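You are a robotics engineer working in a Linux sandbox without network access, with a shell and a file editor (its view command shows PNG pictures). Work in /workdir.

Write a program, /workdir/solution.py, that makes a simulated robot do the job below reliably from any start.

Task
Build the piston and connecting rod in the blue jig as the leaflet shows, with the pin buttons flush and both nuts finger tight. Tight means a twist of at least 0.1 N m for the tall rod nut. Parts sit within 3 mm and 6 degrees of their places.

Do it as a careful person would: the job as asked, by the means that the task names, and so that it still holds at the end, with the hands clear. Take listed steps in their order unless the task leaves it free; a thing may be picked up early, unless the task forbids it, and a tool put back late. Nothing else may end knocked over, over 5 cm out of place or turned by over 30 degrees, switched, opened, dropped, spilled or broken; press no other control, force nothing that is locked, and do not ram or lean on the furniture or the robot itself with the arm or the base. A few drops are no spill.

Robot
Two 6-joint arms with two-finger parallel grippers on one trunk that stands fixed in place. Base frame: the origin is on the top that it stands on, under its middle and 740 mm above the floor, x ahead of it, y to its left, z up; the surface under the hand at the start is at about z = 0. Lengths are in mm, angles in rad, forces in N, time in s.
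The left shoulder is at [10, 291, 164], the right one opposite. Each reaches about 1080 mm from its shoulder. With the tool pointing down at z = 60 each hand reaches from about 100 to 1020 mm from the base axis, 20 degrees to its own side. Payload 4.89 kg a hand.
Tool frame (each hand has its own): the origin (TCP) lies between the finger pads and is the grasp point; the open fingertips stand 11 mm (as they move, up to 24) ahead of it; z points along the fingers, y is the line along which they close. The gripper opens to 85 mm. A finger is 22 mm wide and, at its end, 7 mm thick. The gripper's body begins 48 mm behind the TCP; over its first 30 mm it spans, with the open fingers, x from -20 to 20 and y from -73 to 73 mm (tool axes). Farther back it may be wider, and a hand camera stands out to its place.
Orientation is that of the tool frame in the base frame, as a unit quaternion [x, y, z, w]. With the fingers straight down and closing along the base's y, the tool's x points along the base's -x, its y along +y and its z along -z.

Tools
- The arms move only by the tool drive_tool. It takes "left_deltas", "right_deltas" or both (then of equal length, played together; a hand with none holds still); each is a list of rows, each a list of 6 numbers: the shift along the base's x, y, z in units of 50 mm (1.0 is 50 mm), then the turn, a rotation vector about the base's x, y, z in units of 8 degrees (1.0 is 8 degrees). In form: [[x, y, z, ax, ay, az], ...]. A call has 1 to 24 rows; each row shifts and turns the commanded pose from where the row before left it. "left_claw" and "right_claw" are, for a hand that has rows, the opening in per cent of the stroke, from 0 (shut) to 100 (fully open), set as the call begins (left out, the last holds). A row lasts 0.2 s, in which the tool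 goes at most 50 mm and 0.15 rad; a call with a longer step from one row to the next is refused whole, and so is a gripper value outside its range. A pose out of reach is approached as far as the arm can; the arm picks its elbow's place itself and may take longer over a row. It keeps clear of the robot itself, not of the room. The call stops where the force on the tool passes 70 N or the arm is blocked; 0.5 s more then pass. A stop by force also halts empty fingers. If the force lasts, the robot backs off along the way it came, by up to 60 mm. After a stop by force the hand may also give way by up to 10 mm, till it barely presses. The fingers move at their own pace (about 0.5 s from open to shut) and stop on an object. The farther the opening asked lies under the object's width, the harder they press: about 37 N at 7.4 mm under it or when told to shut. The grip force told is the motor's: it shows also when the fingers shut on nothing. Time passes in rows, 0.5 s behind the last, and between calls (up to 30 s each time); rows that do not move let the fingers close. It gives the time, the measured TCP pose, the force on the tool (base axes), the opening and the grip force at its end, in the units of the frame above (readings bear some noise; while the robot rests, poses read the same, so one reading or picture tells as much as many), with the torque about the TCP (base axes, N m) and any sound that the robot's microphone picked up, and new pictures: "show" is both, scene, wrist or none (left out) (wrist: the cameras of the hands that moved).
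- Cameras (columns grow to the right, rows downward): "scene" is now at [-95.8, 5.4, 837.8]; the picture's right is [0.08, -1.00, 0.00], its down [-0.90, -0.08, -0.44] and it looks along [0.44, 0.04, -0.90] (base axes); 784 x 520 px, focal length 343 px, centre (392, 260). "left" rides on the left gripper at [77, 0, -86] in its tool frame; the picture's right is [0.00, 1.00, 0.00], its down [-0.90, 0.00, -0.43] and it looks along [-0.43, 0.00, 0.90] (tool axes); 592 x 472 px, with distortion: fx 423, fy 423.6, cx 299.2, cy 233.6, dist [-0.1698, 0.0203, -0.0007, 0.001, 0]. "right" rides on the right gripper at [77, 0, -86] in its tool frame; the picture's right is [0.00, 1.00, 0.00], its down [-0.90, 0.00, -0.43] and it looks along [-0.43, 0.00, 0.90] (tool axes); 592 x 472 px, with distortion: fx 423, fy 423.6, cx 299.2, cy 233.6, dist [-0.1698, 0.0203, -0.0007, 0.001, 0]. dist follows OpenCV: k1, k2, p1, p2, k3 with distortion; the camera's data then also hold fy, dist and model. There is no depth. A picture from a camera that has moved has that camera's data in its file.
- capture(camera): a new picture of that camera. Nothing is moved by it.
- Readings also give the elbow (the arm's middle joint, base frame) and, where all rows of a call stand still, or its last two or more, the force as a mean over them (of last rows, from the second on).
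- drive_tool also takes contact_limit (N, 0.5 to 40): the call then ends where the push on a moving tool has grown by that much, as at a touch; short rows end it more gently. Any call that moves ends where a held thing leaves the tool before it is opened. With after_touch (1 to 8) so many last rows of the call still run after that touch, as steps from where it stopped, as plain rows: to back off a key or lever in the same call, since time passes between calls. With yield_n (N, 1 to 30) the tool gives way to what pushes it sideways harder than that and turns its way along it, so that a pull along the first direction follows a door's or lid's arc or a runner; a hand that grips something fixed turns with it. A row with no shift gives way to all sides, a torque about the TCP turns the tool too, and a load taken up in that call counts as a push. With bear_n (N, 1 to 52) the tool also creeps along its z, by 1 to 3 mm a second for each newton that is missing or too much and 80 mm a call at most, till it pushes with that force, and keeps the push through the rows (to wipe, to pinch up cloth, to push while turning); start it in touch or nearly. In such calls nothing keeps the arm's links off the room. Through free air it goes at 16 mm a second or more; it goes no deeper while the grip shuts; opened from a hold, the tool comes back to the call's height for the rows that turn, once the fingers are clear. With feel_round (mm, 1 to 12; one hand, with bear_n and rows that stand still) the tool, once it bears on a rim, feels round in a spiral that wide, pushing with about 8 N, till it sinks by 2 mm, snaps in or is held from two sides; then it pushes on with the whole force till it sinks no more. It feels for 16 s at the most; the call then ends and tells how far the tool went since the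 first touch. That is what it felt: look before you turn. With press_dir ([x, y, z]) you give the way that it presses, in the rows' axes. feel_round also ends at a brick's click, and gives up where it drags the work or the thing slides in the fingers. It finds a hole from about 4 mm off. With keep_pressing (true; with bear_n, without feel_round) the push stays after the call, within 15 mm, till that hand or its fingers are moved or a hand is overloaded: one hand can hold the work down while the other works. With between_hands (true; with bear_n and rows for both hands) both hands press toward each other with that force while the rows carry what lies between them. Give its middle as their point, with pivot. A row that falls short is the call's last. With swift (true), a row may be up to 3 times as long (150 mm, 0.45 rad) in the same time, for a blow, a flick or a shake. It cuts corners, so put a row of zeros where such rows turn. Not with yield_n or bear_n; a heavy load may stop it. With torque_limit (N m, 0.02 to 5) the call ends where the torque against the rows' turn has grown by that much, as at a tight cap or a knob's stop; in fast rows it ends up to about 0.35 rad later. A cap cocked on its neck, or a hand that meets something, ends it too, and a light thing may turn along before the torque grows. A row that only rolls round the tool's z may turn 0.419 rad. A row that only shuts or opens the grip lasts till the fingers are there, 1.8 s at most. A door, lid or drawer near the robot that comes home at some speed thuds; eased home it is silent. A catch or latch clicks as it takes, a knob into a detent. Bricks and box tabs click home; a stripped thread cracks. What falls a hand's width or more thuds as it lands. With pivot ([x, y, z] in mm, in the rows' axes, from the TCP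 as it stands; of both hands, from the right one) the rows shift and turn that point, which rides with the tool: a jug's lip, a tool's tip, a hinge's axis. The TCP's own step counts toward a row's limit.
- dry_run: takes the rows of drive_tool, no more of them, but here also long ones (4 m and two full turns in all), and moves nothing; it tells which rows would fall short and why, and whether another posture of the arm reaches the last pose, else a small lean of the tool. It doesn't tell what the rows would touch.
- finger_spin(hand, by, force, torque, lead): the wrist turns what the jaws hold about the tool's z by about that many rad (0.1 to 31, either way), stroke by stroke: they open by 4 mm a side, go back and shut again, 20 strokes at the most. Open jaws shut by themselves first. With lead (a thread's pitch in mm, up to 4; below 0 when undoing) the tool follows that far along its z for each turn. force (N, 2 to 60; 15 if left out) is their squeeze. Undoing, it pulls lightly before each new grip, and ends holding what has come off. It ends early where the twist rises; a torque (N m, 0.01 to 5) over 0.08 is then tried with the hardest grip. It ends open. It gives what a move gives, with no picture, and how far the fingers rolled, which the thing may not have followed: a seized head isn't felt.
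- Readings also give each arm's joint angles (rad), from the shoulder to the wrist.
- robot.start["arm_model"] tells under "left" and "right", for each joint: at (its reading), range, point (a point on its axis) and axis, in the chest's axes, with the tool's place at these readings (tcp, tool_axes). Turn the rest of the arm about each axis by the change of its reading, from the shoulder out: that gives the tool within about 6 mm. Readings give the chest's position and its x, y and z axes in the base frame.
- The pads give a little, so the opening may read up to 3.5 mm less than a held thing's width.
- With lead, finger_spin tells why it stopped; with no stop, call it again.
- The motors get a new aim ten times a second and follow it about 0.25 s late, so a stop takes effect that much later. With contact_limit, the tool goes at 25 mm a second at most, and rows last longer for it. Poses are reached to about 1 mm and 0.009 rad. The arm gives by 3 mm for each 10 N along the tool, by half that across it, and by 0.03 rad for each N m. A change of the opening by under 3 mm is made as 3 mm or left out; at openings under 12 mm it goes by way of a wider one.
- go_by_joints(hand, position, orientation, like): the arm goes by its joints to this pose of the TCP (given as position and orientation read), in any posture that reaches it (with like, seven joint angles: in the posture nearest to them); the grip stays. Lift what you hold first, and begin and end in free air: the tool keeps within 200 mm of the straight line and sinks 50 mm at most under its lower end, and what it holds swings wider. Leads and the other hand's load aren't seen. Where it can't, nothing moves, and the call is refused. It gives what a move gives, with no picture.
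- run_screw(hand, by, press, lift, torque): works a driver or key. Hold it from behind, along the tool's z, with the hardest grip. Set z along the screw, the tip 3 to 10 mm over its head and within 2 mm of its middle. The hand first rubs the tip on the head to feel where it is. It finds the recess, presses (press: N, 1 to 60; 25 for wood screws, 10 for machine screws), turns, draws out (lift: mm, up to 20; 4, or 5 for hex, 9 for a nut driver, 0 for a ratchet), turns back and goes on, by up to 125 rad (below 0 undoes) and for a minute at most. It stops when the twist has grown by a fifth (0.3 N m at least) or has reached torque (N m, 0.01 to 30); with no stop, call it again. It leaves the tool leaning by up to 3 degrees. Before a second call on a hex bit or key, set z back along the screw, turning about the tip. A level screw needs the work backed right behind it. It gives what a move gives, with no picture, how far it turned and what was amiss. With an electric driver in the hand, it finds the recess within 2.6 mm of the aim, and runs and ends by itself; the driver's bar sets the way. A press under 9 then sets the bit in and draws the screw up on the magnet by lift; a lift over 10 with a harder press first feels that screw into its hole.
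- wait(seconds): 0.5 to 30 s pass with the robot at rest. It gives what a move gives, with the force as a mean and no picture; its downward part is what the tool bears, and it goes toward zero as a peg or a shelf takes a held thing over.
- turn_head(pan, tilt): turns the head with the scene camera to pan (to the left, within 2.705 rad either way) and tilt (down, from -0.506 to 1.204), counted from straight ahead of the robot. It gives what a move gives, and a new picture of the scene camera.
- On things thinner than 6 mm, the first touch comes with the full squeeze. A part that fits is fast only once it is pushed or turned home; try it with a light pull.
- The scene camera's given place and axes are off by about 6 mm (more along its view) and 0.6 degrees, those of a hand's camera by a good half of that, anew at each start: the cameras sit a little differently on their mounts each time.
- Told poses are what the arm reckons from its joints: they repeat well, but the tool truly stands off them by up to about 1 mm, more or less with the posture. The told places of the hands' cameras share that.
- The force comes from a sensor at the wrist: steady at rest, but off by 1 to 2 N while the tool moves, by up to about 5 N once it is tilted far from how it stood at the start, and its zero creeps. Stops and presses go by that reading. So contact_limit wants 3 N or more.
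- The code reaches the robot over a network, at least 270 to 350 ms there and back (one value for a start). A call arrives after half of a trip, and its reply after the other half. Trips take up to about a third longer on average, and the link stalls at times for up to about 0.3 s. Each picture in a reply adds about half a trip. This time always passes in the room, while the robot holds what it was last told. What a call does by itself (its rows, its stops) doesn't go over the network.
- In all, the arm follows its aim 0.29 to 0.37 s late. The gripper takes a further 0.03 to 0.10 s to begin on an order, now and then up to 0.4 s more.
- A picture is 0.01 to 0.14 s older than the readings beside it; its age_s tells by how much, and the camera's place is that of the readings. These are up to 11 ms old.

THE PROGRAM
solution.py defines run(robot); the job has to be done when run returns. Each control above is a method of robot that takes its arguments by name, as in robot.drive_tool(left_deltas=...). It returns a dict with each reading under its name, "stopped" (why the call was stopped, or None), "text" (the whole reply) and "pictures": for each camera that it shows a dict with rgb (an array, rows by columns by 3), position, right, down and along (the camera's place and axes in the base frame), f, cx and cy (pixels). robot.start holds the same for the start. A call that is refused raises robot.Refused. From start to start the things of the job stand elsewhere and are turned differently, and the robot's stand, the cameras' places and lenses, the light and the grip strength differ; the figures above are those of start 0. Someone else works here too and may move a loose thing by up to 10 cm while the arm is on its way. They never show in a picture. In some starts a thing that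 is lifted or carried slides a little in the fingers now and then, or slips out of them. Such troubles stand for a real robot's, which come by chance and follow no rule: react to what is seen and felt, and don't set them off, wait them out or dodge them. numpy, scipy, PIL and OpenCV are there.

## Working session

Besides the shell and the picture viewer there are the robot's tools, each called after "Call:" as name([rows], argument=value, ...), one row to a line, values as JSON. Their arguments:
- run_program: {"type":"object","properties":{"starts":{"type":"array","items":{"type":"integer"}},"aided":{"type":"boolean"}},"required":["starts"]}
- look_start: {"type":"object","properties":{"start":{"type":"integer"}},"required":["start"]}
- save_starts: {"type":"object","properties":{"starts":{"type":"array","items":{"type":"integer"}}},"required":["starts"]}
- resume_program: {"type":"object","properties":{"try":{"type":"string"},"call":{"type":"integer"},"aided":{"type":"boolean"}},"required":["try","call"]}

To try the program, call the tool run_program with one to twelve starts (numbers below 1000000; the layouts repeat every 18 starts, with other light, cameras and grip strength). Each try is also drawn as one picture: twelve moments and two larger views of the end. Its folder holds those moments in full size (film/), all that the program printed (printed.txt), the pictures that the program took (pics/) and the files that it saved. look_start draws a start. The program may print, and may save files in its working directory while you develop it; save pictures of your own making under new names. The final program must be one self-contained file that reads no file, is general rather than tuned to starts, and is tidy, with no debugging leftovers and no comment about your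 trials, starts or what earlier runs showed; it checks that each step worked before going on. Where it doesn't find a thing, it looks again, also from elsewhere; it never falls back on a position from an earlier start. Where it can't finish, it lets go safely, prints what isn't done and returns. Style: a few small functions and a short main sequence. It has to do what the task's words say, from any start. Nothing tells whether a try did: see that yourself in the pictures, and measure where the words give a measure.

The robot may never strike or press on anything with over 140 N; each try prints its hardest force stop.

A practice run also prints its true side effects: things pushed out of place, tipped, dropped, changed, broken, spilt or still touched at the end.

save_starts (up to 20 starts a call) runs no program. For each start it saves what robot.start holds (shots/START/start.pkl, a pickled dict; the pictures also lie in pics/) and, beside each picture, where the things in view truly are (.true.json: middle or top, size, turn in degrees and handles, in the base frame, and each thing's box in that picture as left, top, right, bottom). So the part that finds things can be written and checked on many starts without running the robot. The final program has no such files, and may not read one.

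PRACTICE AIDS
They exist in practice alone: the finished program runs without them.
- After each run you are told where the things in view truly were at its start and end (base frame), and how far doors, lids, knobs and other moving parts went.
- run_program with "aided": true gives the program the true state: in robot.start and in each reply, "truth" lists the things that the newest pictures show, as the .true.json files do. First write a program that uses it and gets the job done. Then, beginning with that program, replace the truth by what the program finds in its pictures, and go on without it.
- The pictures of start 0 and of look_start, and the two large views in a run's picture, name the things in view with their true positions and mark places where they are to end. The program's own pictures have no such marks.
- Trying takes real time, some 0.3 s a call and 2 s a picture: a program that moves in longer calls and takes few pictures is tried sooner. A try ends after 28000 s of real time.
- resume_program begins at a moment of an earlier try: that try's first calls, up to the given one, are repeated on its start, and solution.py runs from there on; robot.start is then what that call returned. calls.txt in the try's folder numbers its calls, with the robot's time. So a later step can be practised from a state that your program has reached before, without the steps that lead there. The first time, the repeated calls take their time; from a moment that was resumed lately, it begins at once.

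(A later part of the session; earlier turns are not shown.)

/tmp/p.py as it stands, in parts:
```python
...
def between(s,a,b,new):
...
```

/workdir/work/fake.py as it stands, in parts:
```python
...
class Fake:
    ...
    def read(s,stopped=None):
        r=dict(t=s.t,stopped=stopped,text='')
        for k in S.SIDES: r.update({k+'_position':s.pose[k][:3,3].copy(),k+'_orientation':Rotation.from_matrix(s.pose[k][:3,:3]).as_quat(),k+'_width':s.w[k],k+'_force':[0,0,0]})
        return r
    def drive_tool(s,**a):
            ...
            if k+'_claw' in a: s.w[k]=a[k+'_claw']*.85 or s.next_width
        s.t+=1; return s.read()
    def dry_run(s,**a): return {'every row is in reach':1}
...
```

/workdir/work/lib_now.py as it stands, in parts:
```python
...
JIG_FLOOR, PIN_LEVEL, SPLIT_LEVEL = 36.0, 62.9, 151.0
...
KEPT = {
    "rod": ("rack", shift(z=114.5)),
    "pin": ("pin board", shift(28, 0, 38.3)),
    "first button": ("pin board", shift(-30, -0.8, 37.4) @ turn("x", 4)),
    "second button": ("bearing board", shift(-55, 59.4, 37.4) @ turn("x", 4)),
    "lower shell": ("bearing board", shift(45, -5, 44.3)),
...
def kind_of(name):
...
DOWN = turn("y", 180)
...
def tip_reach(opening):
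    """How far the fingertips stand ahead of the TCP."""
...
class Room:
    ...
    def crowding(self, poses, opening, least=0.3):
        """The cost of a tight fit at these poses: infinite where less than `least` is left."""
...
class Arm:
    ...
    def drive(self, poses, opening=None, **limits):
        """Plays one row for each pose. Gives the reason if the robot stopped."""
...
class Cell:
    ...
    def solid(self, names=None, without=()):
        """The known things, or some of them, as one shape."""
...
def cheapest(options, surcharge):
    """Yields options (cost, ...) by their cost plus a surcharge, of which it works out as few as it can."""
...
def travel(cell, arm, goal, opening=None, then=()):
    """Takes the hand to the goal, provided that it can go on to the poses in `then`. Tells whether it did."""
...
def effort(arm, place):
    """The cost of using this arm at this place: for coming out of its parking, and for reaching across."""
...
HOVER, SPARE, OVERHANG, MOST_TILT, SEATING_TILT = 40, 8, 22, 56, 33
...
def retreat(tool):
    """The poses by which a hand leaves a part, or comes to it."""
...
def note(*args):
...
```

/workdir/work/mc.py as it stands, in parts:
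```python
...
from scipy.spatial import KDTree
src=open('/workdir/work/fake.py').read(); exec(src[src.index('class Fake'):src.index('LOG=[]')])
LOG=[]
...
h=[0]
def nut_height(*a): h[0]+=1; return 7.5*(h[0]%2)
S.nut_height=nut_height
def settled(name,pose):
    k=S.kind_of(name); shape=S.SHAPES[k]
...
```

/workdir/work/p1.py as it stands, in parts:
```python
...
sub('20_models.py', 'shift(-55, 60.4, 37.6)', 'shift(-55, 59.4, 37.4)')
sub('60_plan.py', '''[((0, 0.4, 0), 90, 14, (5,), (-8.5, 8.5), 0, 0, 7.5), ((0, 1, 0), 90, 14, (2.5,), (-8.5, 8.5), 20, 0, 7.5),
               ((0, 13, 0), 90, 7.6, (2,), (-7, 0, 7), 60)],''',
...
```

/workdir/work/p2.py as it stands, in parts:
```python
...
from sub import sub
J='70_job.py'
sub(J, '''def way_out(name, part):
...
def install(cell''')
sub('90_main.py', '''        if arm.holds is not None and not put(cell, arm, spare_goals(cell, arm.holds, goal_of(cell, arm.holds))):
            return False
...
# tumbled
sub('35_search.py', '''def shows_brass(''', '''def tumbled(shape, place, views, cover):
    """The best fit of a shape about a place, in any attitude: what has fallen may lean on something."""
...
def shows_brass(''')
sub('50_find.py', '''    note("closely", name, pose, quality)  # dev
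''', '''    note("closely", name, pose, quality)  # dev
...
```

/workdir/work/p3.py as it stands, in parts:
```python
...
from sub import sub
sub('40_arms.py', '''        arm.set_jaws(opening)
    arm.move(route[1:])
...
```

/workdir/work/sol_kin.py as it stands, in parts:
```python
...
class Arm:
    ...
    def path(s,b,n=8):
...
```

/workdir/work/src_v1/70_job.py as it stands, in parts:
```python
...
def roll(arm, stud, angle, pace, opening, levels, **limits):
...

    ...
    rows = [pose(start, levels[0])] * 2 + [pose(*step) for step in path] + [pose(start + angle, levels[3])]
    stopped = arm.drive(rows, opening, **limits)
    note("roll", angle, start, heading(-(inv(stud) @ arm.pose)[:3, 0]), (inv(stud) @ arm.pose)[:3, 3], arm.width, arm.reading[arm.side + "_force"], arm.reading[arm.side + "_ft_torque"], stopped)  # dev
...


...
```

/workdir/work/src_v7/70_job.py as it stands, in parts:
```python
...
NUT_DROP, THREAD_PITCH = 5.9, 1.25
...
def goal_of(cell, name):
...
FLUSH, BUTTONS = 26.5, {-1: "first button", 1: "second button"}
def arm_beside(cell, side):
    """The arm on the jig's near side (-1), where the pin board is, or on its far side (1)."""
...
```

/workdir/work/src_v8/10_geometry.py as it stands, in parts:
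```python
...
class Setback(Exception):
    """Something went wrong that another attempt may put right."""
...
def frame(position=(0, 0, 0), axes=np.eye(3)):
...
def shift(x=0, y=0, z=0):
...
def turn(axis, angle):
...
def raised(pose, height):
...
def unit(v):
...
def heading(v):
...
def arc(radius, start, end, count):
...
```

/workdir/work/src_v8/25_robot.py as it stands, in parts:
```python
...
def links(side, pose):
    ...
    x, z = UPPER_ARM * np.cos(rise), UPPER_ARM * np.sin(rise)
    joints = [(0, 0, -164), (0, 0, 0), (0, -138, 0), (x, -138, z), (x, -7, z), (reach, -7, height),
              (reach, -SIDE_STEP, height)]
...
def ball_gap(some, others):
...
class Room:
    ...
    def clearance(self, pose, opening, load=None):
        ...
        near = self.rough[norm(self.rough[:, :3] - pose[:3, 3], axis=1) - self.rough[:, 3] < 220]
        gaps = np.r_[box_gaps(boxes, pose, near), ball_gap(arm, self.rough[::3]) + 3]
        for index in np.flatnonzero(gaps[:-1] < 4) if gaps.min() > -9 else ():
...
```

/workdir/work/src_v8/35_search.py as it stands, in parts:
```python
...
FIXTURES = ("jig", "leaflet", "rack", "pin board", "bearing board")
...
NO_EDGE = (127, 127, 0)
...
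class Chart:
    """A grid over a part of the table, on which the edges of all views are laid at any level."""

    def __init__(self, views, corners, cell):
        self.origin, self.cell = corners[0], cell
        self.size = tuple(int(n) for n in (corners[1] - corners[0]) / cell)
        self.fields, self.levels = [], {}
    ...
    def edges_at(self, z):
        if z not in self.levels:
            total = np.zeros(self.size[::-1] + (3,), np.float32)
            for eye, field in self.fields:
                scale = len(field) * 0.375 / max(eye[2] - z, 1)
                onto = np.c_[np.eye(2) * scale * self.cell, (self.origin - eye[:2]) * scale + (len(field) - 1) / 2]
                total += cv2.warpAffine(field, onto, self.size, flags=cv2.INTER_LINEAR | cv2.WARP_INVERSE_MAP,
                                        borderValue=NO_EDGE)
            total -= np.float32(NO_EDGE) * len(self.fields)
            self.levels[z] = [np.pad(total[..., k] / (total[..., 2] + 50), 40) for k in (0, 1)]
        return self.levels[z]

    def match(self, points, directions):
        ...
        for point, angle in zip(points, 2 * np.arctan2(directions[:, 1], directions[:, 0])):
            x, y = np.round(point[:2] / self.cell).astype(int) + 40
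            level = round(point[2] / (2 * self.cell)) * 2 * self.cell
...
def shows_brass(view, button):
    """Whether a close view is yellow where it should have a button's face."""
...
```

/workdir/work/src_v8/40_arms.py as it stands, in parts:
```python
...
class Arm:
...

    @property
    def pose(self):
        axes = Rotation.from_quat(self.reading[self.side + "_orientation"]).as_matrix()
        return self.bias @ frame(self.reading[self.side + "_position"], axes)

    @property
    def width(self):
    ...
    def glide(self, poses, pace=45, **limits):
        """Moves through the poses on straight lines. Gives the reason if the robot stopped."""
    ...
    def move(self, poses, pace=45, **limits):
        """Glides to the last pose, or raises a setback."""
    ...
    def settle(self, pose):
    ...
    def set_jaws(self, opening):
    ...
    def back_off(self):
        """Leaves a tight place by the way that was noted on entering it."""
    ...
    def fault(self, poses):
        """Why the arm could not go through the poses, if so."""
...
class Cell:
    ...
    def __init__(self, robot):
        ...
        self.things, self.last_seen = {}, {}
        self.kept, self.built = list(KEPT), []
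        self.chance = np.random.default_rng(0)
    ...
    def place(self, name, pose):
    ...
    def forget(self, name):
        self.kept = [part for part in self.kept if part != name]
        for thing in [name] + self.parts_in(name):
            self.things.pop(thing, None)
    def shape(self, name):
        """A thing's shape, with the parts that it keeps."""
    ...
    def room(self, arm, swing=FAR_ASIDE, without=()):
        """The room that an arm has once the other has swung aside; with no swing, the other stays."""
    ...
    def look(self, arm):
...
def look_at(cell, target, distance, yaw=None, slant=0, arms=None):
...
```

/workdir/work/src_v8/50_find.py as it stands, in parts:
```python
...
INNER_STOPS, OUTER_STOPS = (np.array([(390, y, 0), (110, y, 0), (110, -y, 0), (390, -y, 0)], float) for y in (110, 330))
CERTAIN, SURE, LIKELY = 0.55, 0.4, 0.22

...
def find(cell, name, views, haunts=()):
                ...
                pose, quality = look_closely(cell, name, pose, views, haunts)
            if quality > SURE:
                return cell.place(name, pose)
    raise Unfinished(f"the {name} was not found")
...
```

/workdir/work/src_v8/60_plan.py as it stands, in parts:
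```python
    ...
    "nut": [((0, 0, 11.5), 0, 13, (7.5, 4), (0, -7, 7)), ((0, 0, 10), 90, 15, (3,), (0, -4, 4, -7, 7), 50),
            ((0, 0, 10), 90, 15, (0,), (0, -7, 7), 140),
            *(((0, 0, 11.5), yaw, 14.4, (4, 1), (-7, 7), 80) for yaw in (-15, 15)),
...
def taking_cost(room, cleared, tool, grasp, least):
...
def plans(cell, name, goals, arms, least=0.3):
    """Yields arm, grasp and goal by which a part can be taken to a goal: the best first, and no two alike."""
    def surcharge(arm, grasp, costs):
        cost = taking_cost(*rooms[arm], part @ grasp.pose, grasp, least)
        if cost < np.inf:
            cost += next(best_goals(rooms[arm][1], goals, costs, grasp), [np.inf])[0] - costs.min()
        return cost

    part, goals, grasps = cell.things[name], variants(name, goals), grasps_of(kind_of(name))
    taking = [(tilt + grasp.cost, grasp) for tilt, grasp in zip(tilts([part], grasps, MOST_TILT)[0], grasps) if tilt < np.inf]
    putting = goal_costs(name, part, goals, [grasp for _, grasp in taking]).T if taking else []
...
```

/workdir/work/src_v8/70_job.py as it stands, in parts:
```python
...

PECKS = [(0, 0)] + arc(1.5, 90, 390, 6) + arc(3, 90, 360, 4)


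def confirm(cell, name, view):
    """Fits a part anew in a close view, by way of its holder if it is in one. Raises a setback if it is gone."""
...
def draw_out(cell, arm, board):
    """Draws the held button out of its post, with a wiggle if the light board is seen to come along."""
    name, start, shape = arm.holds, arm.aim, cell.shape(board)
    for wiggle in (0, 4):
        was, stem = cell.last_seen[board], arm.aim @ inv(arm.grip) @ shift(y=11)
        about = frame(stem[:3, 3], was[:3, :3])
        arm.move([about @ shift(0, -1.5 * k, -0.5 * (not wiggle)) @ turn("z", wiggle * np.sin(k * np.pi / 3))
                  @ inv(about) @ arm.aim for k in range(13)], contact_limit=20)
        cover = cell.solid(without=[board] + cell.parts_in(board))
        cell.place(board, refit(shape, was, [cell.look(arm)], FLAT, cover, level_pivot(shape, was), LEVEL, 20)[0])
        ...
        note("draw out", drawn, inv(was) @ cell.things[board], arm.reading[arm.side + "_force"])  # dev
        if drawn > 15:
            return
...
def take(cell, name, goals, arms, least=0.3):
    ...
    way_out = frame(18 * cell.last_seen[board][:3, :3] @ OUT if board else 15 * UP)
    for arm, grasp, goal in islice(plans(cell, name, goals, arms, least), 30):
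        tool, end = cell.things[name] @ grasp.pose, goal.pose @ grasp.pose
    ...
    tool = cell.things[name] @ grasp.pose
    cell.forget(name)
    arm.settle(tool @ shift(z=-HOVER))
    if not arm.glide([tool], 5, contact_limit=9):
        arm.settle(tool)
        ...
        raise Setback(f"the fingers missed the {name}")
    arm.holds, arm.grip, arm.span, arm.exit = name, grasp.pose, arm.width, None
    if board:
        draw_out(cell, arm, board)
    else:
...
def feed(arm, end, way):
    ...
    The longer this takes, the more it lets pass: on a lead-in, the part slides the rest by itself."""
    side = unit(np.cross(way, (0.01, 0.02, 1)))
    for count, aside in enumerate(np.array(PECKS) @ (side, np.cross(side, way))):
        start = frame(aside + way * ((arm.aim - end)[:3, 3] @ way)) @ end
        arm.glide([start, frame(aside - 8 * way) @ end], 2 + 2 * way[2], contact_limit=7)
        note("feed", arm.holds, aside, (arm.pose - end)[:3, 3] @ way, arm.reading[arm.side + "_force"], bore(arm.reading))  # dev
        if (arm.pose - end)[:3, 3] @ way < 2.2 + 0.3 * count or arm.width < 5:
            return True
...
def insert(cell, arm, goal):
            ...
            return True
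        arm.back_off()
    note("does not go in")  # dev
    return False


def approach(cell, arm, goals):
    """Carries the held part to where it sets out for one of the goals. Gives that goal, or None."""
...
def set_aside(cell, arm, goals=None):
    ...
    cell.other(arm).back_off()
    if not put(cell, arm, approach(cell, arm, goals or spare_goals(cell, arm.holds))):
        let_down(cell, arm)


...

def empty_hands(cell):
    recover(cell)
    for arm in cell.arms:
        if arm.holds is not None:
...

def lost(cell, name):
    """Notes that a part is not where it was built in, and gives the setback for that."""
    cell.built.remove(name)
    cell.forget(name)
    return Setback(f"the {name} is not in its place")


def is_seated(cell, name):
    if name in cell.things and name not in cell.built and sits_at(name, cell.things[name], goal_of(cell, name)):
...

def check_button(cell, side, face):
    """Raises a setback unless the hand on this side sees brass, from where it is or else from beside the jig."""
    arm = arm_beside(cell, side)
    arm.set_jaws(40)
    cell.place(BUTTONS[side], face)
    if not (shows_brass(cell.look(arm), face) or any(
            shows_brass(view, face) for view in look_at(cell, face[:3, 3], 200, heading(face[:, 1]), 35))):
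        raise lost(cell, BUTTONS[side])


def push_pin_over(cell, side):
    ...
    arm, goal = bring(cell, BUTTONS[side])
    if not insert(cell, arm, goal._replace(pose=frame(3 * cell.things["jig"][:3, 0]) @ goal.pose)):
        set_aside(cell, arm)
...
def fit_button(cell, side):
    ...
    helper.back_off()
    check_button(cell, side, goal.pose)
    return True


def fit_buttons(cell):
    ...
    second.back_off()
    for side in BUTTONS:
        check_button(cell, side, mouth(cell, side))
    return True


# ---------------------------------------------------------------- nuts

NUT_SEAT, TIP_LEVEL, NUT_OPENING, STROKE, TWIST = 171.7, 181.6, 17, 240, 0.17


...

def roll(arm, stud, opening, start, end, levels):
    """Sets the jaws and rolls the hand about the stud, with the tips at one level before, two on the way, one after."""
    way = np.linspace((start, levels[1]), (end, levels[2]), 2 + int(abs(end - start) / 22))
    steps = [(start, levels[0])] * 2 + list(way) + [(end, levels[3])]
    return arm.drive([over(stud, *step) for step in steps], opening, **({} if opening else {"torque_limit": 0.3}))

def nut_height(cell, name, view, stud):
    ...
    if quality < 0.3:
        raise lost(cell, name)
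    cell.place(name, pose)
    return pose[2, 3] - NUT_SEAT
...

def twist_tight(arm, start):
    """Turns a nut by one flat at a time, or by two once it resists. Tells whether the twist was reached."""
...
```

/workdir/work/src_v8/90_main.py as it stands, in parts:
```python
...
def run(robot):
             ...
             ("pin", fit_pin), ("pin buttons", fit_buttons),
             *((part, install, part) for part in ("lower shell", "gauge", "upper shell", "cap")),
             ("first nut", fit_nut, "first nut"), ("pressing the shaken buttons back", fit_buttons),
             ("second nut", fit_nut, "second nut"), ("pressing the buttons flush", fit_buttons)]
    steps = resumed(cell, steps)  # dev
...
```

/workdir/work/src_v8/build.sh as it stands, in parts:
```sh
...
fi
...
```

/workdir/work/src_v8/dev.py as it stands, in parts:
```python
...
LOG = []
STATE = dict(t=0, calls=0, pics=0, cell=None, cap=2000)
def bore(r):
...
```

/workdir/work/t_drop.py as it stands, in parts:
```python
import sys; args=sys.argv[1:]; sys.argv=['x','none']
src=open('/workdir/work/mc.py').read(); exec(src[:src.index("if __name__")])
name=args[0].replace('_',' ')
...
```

```bash
cd /workdir; cat work/sub.py; cp -r src work/src_v8b; cat > work/edit1.py <<'E'
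import sys; sys.path.insert(0,'/workdir/work')
from sub import sub
# chart with a margin of real edges
sub('35_search.py','''    """A grid over a part of the table, on which the edges of all views are laid at any level."""

    def __init__(self, views, corners, cell):
        self.origin, self.cell = corners[0], cell
''','''    """A grid over a part of the table and a margin, on which the edges of all views are laid at any level."""

    MARGIN = 40

    def __init__(self, views, corners, cell):
        self.origin, self.cell = corners[0], cell
''')
sub('35_search.py','''            total = np.zeros(self.size[::-1] + (3,), np.float32)
            for eye, field in self.fields:
                scale = len(field) * 0.375 / max(eye[2] - z, 1)
                onto = np.c_[np.eye(2) * scale * self.cell, (self.origin - eye[:2]) * scale + (len(field) - 1) / 2]
                total += cv2.warpAffine(field, onto, self.size, flags=cv2.INTER_LINEAR | cv2.WARP_INVERSE_MAP,
                                        borderValue=NO_EDGE)
            total -= np.float32(NO_EDGE) * len(self.fields)
            self.levels[z] = [np.pad(total[..., k] / (total[..., 2] + 50), 40) for k in (0, 1)]
''','''            size, corner = tuple(n + 2 * self.MARGIN for n in self.size), self.origin - self.MARGIN * self.cell
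            total = np.zeros(size[::-1] + (3,), np.float32)
            for eye, field in self.fields:
                scale = len(field) * 0.375 / max(eye[2] - z, 1)
                onto = np.c_[np.eye(2) * scale * self.cell, (corner - eye[:2]) * scale + (len(field) - 1) / 2]
                total += cv2.warpAffine(field, onto, size, flags=cv2.INTER_LINEAR | cv2.WARP_INVERSE_MAP,
                                        borderValue=NO_EDGE)
            total -= np.float32(NO_EDGE) * len(self.fields)
            self.levels[z] = [total[..., k] / (total[..., 2] + 50) for k in (0, 1)]
''')
sub('35_search.py','astype(int) + 40','astype(int) + self.MARGIN')
# forearm
sub('25_robot.py','(x, -7, z), (reach, -7, height),','(x, -7, z), (reach, 13, height),')
sub('25_robot.py','ball_gap(arm, self.rough[::3]) + 3]','ball_gap(arm, self.rough[::3]) - 3]')
# faint parts
sub('50_find.py','CERTAIN, SURE, LIKELY = 0.55, 0.4, 0.22','CERTAIN, SURE, FAINT, LIKELY = 0.55, 0.4, 0.28, 0.22')
sub('50_find.py','''            if quality > SURE:
                return cell.place''','''            if quality > (SURE if name in FIXTURES else FAINT):
                return cell.place''')
# grasps that have failed
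sub('40_arms.py','self.kept, self.built = list(KEPT), []','self.kept, self.built, self.foiled = list(KEPT), [], []')
sub('40_arms.py','''    @property
    def parked(self):''','''    @property
    def twist(self):
        return self.reading[self.side + "_ft_torque"][2]

    @property
    def parked(self):''')
sub('60_plan.py','(0, -7, 7), 140),','(0, -7, 7), 180),')
sub('60_plan.py','''    """Yields arm, grasp and goal by which a part can be taken to a goal: the best first, and no two alike."""
    def surcharge(arm, grasp, costs):
        cost = taking_cost(*rooms[arm], part @ grasp.pose, grasp, least)
        if cost < np.inf:
''','''    """Yields arm, grasp and goal by which a part can be taken to a goal: the best first, and no two alike.

    After grasps have failed, it avoids their like and asks for more room."""
    def surcharge(arm, grasp, costs):
        tool = part @ grasp.pose
        cost = taking_cost(*rooms[arm], tool, grasp, least + len(cell.foiled) % 3)
        if cost < np.inf:
            cost += sum(100 / (1 + norm((abs(inv(old) @ tool) - np.eye(4)) * (3, 3, 3, 0.15)) ** 2) for old in cell.foiled)
''')
sub('70_job.py','islice(plans(cell, name, goals, arms, least), 30)','islice(plans(cell, name, goals, arms, least), 100)')
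sub('70_job.py','''    cell.forget(name)
    arm.settle(tool @ shift(z=-HOVER))''','''    cell.forget(name)
    cell.foiled.append(tool)
    arm.settle(tool @ shift(z=-HOVER))''')
sub('70_job.py','''arm.width, None
    if board:''','''arm.width, None
    cell.foiled.clear()
    if board:''')
sub('70_job.py','''        empty_hands(cell)
    cell.forget(KEPT''','''        empty_hands(cell)
    cell.foiled.clear()
    cell.forget(KEPT''')
# draw out only as far as needed
sub('70_job.py','''    name, start, shape = arm.holds, arm.aim, cell.shape(board)
''','''    name, start, shape, drawn = arm.holds, arm.aim, cell.shape(board), 0
''')
sub('70_job.py','''        arm.move([about @ shift(0, -1.5 * k, -0.5 * (not wiggle)) @ turn("z", wiggle * np.sin(k * np.pi / 3))
                  @ inv(about) @ arm.aim for k in range(13)], contact_limit=20)
''','''        arm.glide([about @ shift(0, (drawn - 18) * k / 12, -0.5 * (not wiggle)) @ turn("z", wiggle * np.sin(k * np.pi / 3))
                   @ inv(about) @ arm.aim for k in range(13)], contact_limit=20)
''')
sub('70_job.py','''        if drawn > 15:''','''        if drawn > 14:''')
# feed
sub('70_job.py','''PECKS = [(0, 0)] + arc(1.5, 90, 390, 6) + arc(3, 90, 360, 4)
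''','''PECKS = [(0, 0)] + arc(1.5, 90, 390, 6) + arc(3, 90, 360, 4)
# How far short of its goal a part may stop, and how far beyond it is fed, where these are not 5 and 15.
LEEWAYS = {"piston": (2.2, 15), "nut": (2.2, 15), "pin": (5, 8), "button": (2.2, 1)}
''')
sub('70_job.py','''    side = unit(np.cross(way, (0.01, 0.02, 1)))
''','''    side, (short, beyond) = unit(np.cross(way, (0.01, 0.02, 1))), LEEWAYS.get(kind_of(arm.holds), (5, 15))
''')
sub('70_job.py','frame(aside - 8 * way) @ end]','frame(aside - beyond * way) @ end]')
sub('70_job.py','@ way < 2.2 + 0.3 * count or','@ way < max(short, 2.2 + 0.3 * count) or')
sub('70_job.py','''    if not put(cell, arm, approach(cell, arm, goals or spare_goals(cell, arm.holds))):
        let_down(cell, arm)
''','''    goals = goals or spare_goals(cell, arm.holds)
    if not any(put(cell, arm, approach(cell, arm, goals)) for _ in range(2)):
        let_down(cell, arm)
''')
sub('70_job.py','''        arm.back_off()


def empty_hands''','''        arm.back_off()
        if arm.fault([raised(arm.aim, 250)]):
            arm.glide([frame(15 * unit((330, 0, 200) - arm.aim[:3, 3])) @ arm.aim], 4, contact_limit=7)


def empty_hands''')
# buttons
sub('70_job.py','frame(3 * cell.things["jig"][:3, 0])','frame(4 * cell.things["jig"][:3, 0])')
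sub('70_job.py','''def check_button(cell, side, face):
    """Raises a setback unless the hand on this side sees brass, from where it is or else from beside the jig."""
    arm = arm_beside(cell, side)
    arm.set_jaws(40)
    cell.place(BUTTONS[side], face)
    if not (shows_brass(cell.look(arm), face) or any(
            shows_brass(view, face) for view in look_at(cell, face[:3, 3], 200, heading(face[:, 1]), 35))):
        raise lost(cell, BUTTONS[side])
''','''def has_button(cell, side, face):
    """Whether the hand on this side sees brass, from where it is or else from beside the jig."""
    arm = arm_beside(cell, side)
    arm.set_jaws(40)
    cell.place(BUTTONS[side], face)
    seen = shows_brass(cell.look(arm), face) or any(
        shows_brass(view, face) for view in look_at(cell, face[:3, 3], 200, heading(face[:, 1]), 35))
    if not seen:
        cell.forget(BUTTONS[side])
        note("BUTTON LOST", side)  # dev
    return seen
''')
sub('70_job.py','''    check_button(cell, side, goal.pose)
    return True
''','''    return has_button(cell, side, goal.pose)
''')
sub('70_job.py','''    for side in BUTTONS:
        check_button(cell, side, mouth(cell, side))
    return True
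''','''    return all([has_button(cell, side, mouth(cell, side)) for side in BUTTONS])
''')
sub('70_job.py','''def lost(cell, name):
    """Notes that a part is not where it was built in, and gives the setback for that."""
    cell.built.remove(name)
    cell.forget(name)
    return Setback(f"the {name} is not in its place")


''','')
sub('70_job.py','''        raise lost(cell, name)
''','''        cell.forget(name)
        raise Setback(f"the {name} is not on its stud")
''')
sub('40_arms.py','''        self.kept = [part for part in self.kept if part != name]
''','''        self.kept, self.built = ([part for part in parts if part != name] for parts in (self.kept, self.built))
''')
E
python3 work/edit1.py; grep -n "def raised" -A4 src/10_geometry.py; grep -n "def line" -A8 src/10_geometry.py; grep -n "twist(" src/*.py | head -20 | cut -c1-120
```

```text
def sub(path, a, b, n=1):
    path='/workdir/src/'+path if not path.startswith(('/','work')) else path
    s=open(path).read(); assert s.count(a)>=1, (path,a); assert n==0 or s.count(a)==n,(path,a,s.count(a)); open(path,'w').write(s.replace(a,b))
71:def raised(pose, height):
72-    return shift(z=max(height - pose[2, 3], 0)) @ pose
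73-
74-
75-def apply(pose, points):
64:def line(a, b, pace=45):
65-    """The poses on the straight way from a to b, each a row of the drive tool from the last."""
66-    step = step_between(a, b)
67-    count = int(max(1, np.ceil(norm(step[:3]) / pace), np.ceil(norm(step[3:]) / 8.2)))
68-    return [stepped(a, step * k / count) for k in range(1, count + 1)]
69-
70-
71-def raised(pose, height):
72-    return shift(z=max(height - pose[2, 3], 0)) @ pose
src/10_geometry.py:40:def twist(v):
src/10_geometry.py:46:    return twist(np.eye(6)[3 + "xyz".index(axis)] * angle)
src/10_geometry.py:55:    return frame(pose[:3, 3] + step[:3], twist(step)[:3, :3] @ pose[:3, :3])
src/30_vision.py:115:    slopes = [((view.project(apply(pivot @ twist(0.01 * e), local)) - pixels) * normals).sum(1) / 0
src/30_vision.py:143:        pose, total = pose @ pivot @ twist(step) @ inv(pivot), total + step
src/35_search.py:236:        view.pose = view.told @ twist(total[:6])
src/35_search.py:241:            view.pose = view.told @ twist(total[:6])
src/35_search.py:249:    return twist(total[:6]), jig
src/40_arms.py:30:    def twist(self):
```

```bash
cd /workdir; cat > work/edit2.py <<'E'
import sys; sys.path.insert(0,'/workdir/work')
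from sub import sub
s=open('/workdir/src/70_job.py').read()
a=s.index('def twist_tight')
s=s[:a]+'''def takes_twist(arm, slack):
    """Twists the held nut on in small steps till it is tight, or weak jaws have slipped round. Tells whether it is."""
    twists = [arm.twist - slack]
    while twists[-1] < AIMED_TWIST and len(twists) < 16:
        arm.drive([arm.aim @ turn("z", 4)], 0)
        twists.append(arm.twist - slack)
    note("twists", twists, arm.width, arm.reading[arm.side + "_grip_force"])  # dev
    arm.set_jaws(NUT_OPENING)
    return max(twists) > LEAST_TWIST


def turn_nut(arm, stud, yaw, height):
    """Turns a nut by a few strokes, which are short and slow near its seat. Tells whether that made it tight."""
    low, top, high = TIP_LEVEL, TIP_LEVEL + 0.8, TIP_LEVEL + 6
    arm.set_jaws(NUT_OPENING + 1)
    arm.move([over(stud, yaw, top)], 5, contact_limit=9)
    for _ in range(4):
        slack, (angle, pace) = arm.twist, (STROKE, 22) if height > THREAD_PITCH else (STROKE / 2, 6.5)
        stopped = roll(arm, stud, 0, yaw, yaw - angle, (top, top, low, low), pace, torque_limit=0.08)
        note("stroke", height, arm.twist - slack, arm.width, (stopped or "")[:50], bore(arm.reading))  # dev
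        if stopped or arm.twist - slack > 0.05:
            return takes_twist(arm, slack)
        if roll(arm, stud, NUT_OPENING, yaw - angle, yaw, (low, high, high, top), 22):
            break
        height -= THREAD_PITCH * angle / 360
    return False


def tighten(cell, name):
    """Turns a nut on for a while. Tells whether it is then tight, and is seen on its seat."""
    def sight():
        view = cell.look(arm)
        seen = sighted(cell, view, [part for part in goal.guides if part != name], cell.solid([name])) @ stud
        return seen, nut_height(cell, name, view, seen)

    goal = goal_of(cell, name)
    stud = goal.pose @ turn("z", -30)
    arm, yaw = hand_over(cell, name, stud)
    seen, height = sight()
    arm.exit = over(seen, yaw, 222)
    arm.settle(arm.exit)
    tight = turn_nut(arm, seen, yaw, height)
    arm.back_off()
    return tight and sight()[1] < 2


def fit_nut(cell, name):
    """The strokes shake the buttons out bit by bit, so these are pressed back in between."""
    if install(cell, name) and tighten(cell, name):
        return True
    persist(cell, fit_buttons)
    return False
'''
open('/workdir/src/70_job.py','w').write(s)
sub('70_job.py','''NUT_SEAT, TIP_LEVEL, NUT_OPENING, STROKE, TWIST = 171.7, 181.6, 17, 240, 0.17
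''','''NUT_SEAT, TIP_LEVEL, NUT_OPENING, STROKE = 171.7, 181.6, 17, 240
AIMED_TWIST, LEAST_TWIST = 0.145, 0.115
''')
sub('70_job.py','def roll(arm, stud, opening, start, end, levels):','def roll(arm, stud, opening, start, end, levels, pace, **limits):')
sub('70_job.py','abs(end - start) / 22','abs(end - start) / pace')
sub('70_job.py','''opening, **({} if opening else {"torque_limit": 0.3}))''','opening, **limits)')
sub('70_job.py','''# ---------------------------------------------------------------- nuts
''','''# ---------------------------------------------------------------- big end


def square_up(cell):
    """Pinches the gauge and the shells' flanges into line with the rod. Tells whether they are."""
    big_end, length = cell.things["jig"] @ shift(z=SPLIT_LEVEL), 26
    tools = ((effort(arm, big_end[:3, 3]) + abs(tilt), arm,
              big_end @ turn("z", yaw) @ turn("y", tilt) @ DOWN @ shift(z=20 - tip_reach(length)))
             for arm, yaw, tilt in product(cell.arms, (0, 180), (0, -15, 15, -30, 30)))
    for _, arm, tool in cheapest(tools, lambda arm, tool: cell.room(arm).crowding(retreat(tool), 56)):
        if travel(cell, arm, tool @ shift(z=-60), 56, [tool]):
            break
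    else:
        raise Setback("no hand can reach the big end")
    tool = sighted(cell, cell.look(arm), ["jig"] + cell.built) @ tool
    arm.exit = tool @ shift(z=-60)
    arm.settle(arm.exit)
    arm.move([tool], 5, contact_limit=9)
    arm.settle(tool)
    arm.set_jaws(0)
    in_line = abs(arm.width - length) < 2.4
    note("square up", arm.side, tool, arm.width, arm.reading[arm.side + "_force"])  # dev
    arm.set_jaws(length + SPARE)
    arm.back_off()
    return in_line


def fit_cap(cell):
    """The cap lands on the upper shell's flange if that lies off the middle, so that is put right after a failure."""
    if install(cell, "cap"):
        return True
    square_up(cell)
    return False


# ---------------------------------------------------------------- nuts
'''.replace('big end\n\n\n','big end\n\n'))
sub('90_main.py','''("lower shell", "gauge", "upper shell", "cap")),''','''("lower shell", "gauge", "upper shell")), ("cap", fit_cap),''')
sub('90_main.py','''("second nut", fit_nut, "second nut"), ("pressing the buttons flush", fit_buttons)]''','''("second nut", fit_nut, "second nut"), ("centring the gauge", square_up),
             ("pressing the buttons flush", fit_buttons)]''')
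sub('dev.py','cap=2000','cap=2600')
sub('work/fake.py',"k+'_force':[0,0,0]","k+'_force':[0,0,0],k+'_ft_torque':[0,0,0],k+'_grip_force':0")
sub('work/fake.py',"s.t+=1; return s.read()","s.t+=1; return s.read('torque' if 'torque_limit' in a and len(rows or a.get('left_deltas'))>20 else None)")
sub('work/mc.py',"S.nut_height=nut_height\n","S.nut_height=nut_height; S.takes_twist=lambda *a: True\n")
sub('work/mc.py',"def nut_height(*a): h[0]+=1; return 7.5*(h[0]%2)","def nut_height(*a): return 0.5")
E
python3 work/edit2.py; src/build.sh dev; sed -n 60,100p work/mc.py
```

```text
2209 solution.py
    tree=KDTree(np.concatenate([S.skin_at(*t,True)[:,:3] for t in list(cell.things.items())+[('stand',np.eye(4))]])); ground=S.height_map(cell.solid()+S.FEET)
    while True:
        u=rng.uniform(); xy=u*home+(1-u)*cell.things['jig'][:2,3]+rng.normal(size=2)*50
        a=rng.integers(len(S.RESTS[k])); pose=S.shift(*xy)@S.turn('z',rng.uniform(0,360))@S.resting(shape,S.RESTS[k][a][0])
        g=float(ground(np.r_[xy,0]))
        if g>13: continue
        pose=S.shift(z=g)@pose; pts=S.skin_at(name,pose,True)[:,:3]
        if (pts[:,2]>=ground(pts)-0.5).all() and tree.query(pts[pts[:,2]>g+3])[0].min()>1: break
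    cell.place(name,pose); return cell,i,xy,a,g
if __name__=='__main__':
  if sys.argv[1]=='whole':
    for i in map(int,sys.argv[2:]):
        robot=Fake(); things=things_of(i); LOG.clear()
        def survey(cell):
            for n,p in things.items(): cell.place(n,p)
            return True
        S.survey=survey; t=time.process_time(); S.run(robot)
        print(i,'cpu %.0f sim %.0f'%(time.process_time()-t,robot.t),report(['rod','first button','second button','cap','first nut','second nut']),flush=True)
  else:
    for seed in map(int,sys.argv[2:]):
      for name in sys.argv[1].replace('_',' ').split(','):
        cell,i,xy,a,g=dropped_cell(name,seed); LOG.clear(); t=time.process_time(); ok=False
        for _ in range(6):
            try:
                if S.install(cell,name): ok=True; break
            except S.Setback as e: LOG.append(('SETBACK',e)); S.recover(cell)
        print('OK  ' if ok else 'FAIL',name,seed,xy.round(),'rest',a,'z%d'%g,'cpu %.0f'%(time.process_time()-t),report(),flush=True)
```

```bash
cd /workdir && ls src work runs | head -120 && wc -l src/*.py
```

```text
runs:
002_start0
003_start0
004_start0
005_start0
006_start0
007_start0
008_start0
009_start0
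010_start0
011_start0
012_start0
013_start0
014_start0
015_start1
015_start10
015_start11
015_start12
015_start2
015_start3
015_start4
015_start5
015_start6
015_start7
015_start8
015_start9
016_start13
016_start14
016_start15
016_start16
016_start17
017_start0
017_start10
017_start4
018_start4
019_start1
019_start12
019_start15
020_start19
020_start20
020_start23
020_start25
020_start26
020_start30
021_start26
022_start19
022_start20
022_start23
022_start25
022_start30
022_start4
023_start30
024_start30
025_start30
026_start39
026_start40
026_start42
026_start43
026_start45
026_start47
026_start48
026_start50
026_start51
027_start54
027_start55
027_start56
027_start57
027_start58
027_start59
027_start61
027_start62
027_start64
027_start67
027_start70
027_start71
028_start67
029_start67
030_start67
031_start67
032_start72
032_start73
032_start74
032_start75
032_start77
032_start78
032_start79
032_start80
032_start84
032_start86
032_start87
032_start89
033_start74

src:
10_geometry.py
20_models.py
25_robot.py
30_vision.py
35_search.py
40_arms.py
50_find.py
55_seats.py
60_plan.py
70_job.py
90_main.py
build.sh
dev.py

work:
FE.pkl
a.txt
b.txt
bear.pkl
boards.py
body.pkl
bore.py
btn.py
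cal.pkl
cap.pkl
counter
   174 src/10_geometry.py
   127 src/20_models.py
   184 src/25_robot.py
   163 src/30_vision.py
   249 src/35_search.py
   251 src/40_arms.py
   128 src/50_find.py
    60 src/55_seats.py
   194 src/60_plan.py
   538 src/70_job.py
    47 src/90_main.py
    94 src/dev.py
  2209 total
```

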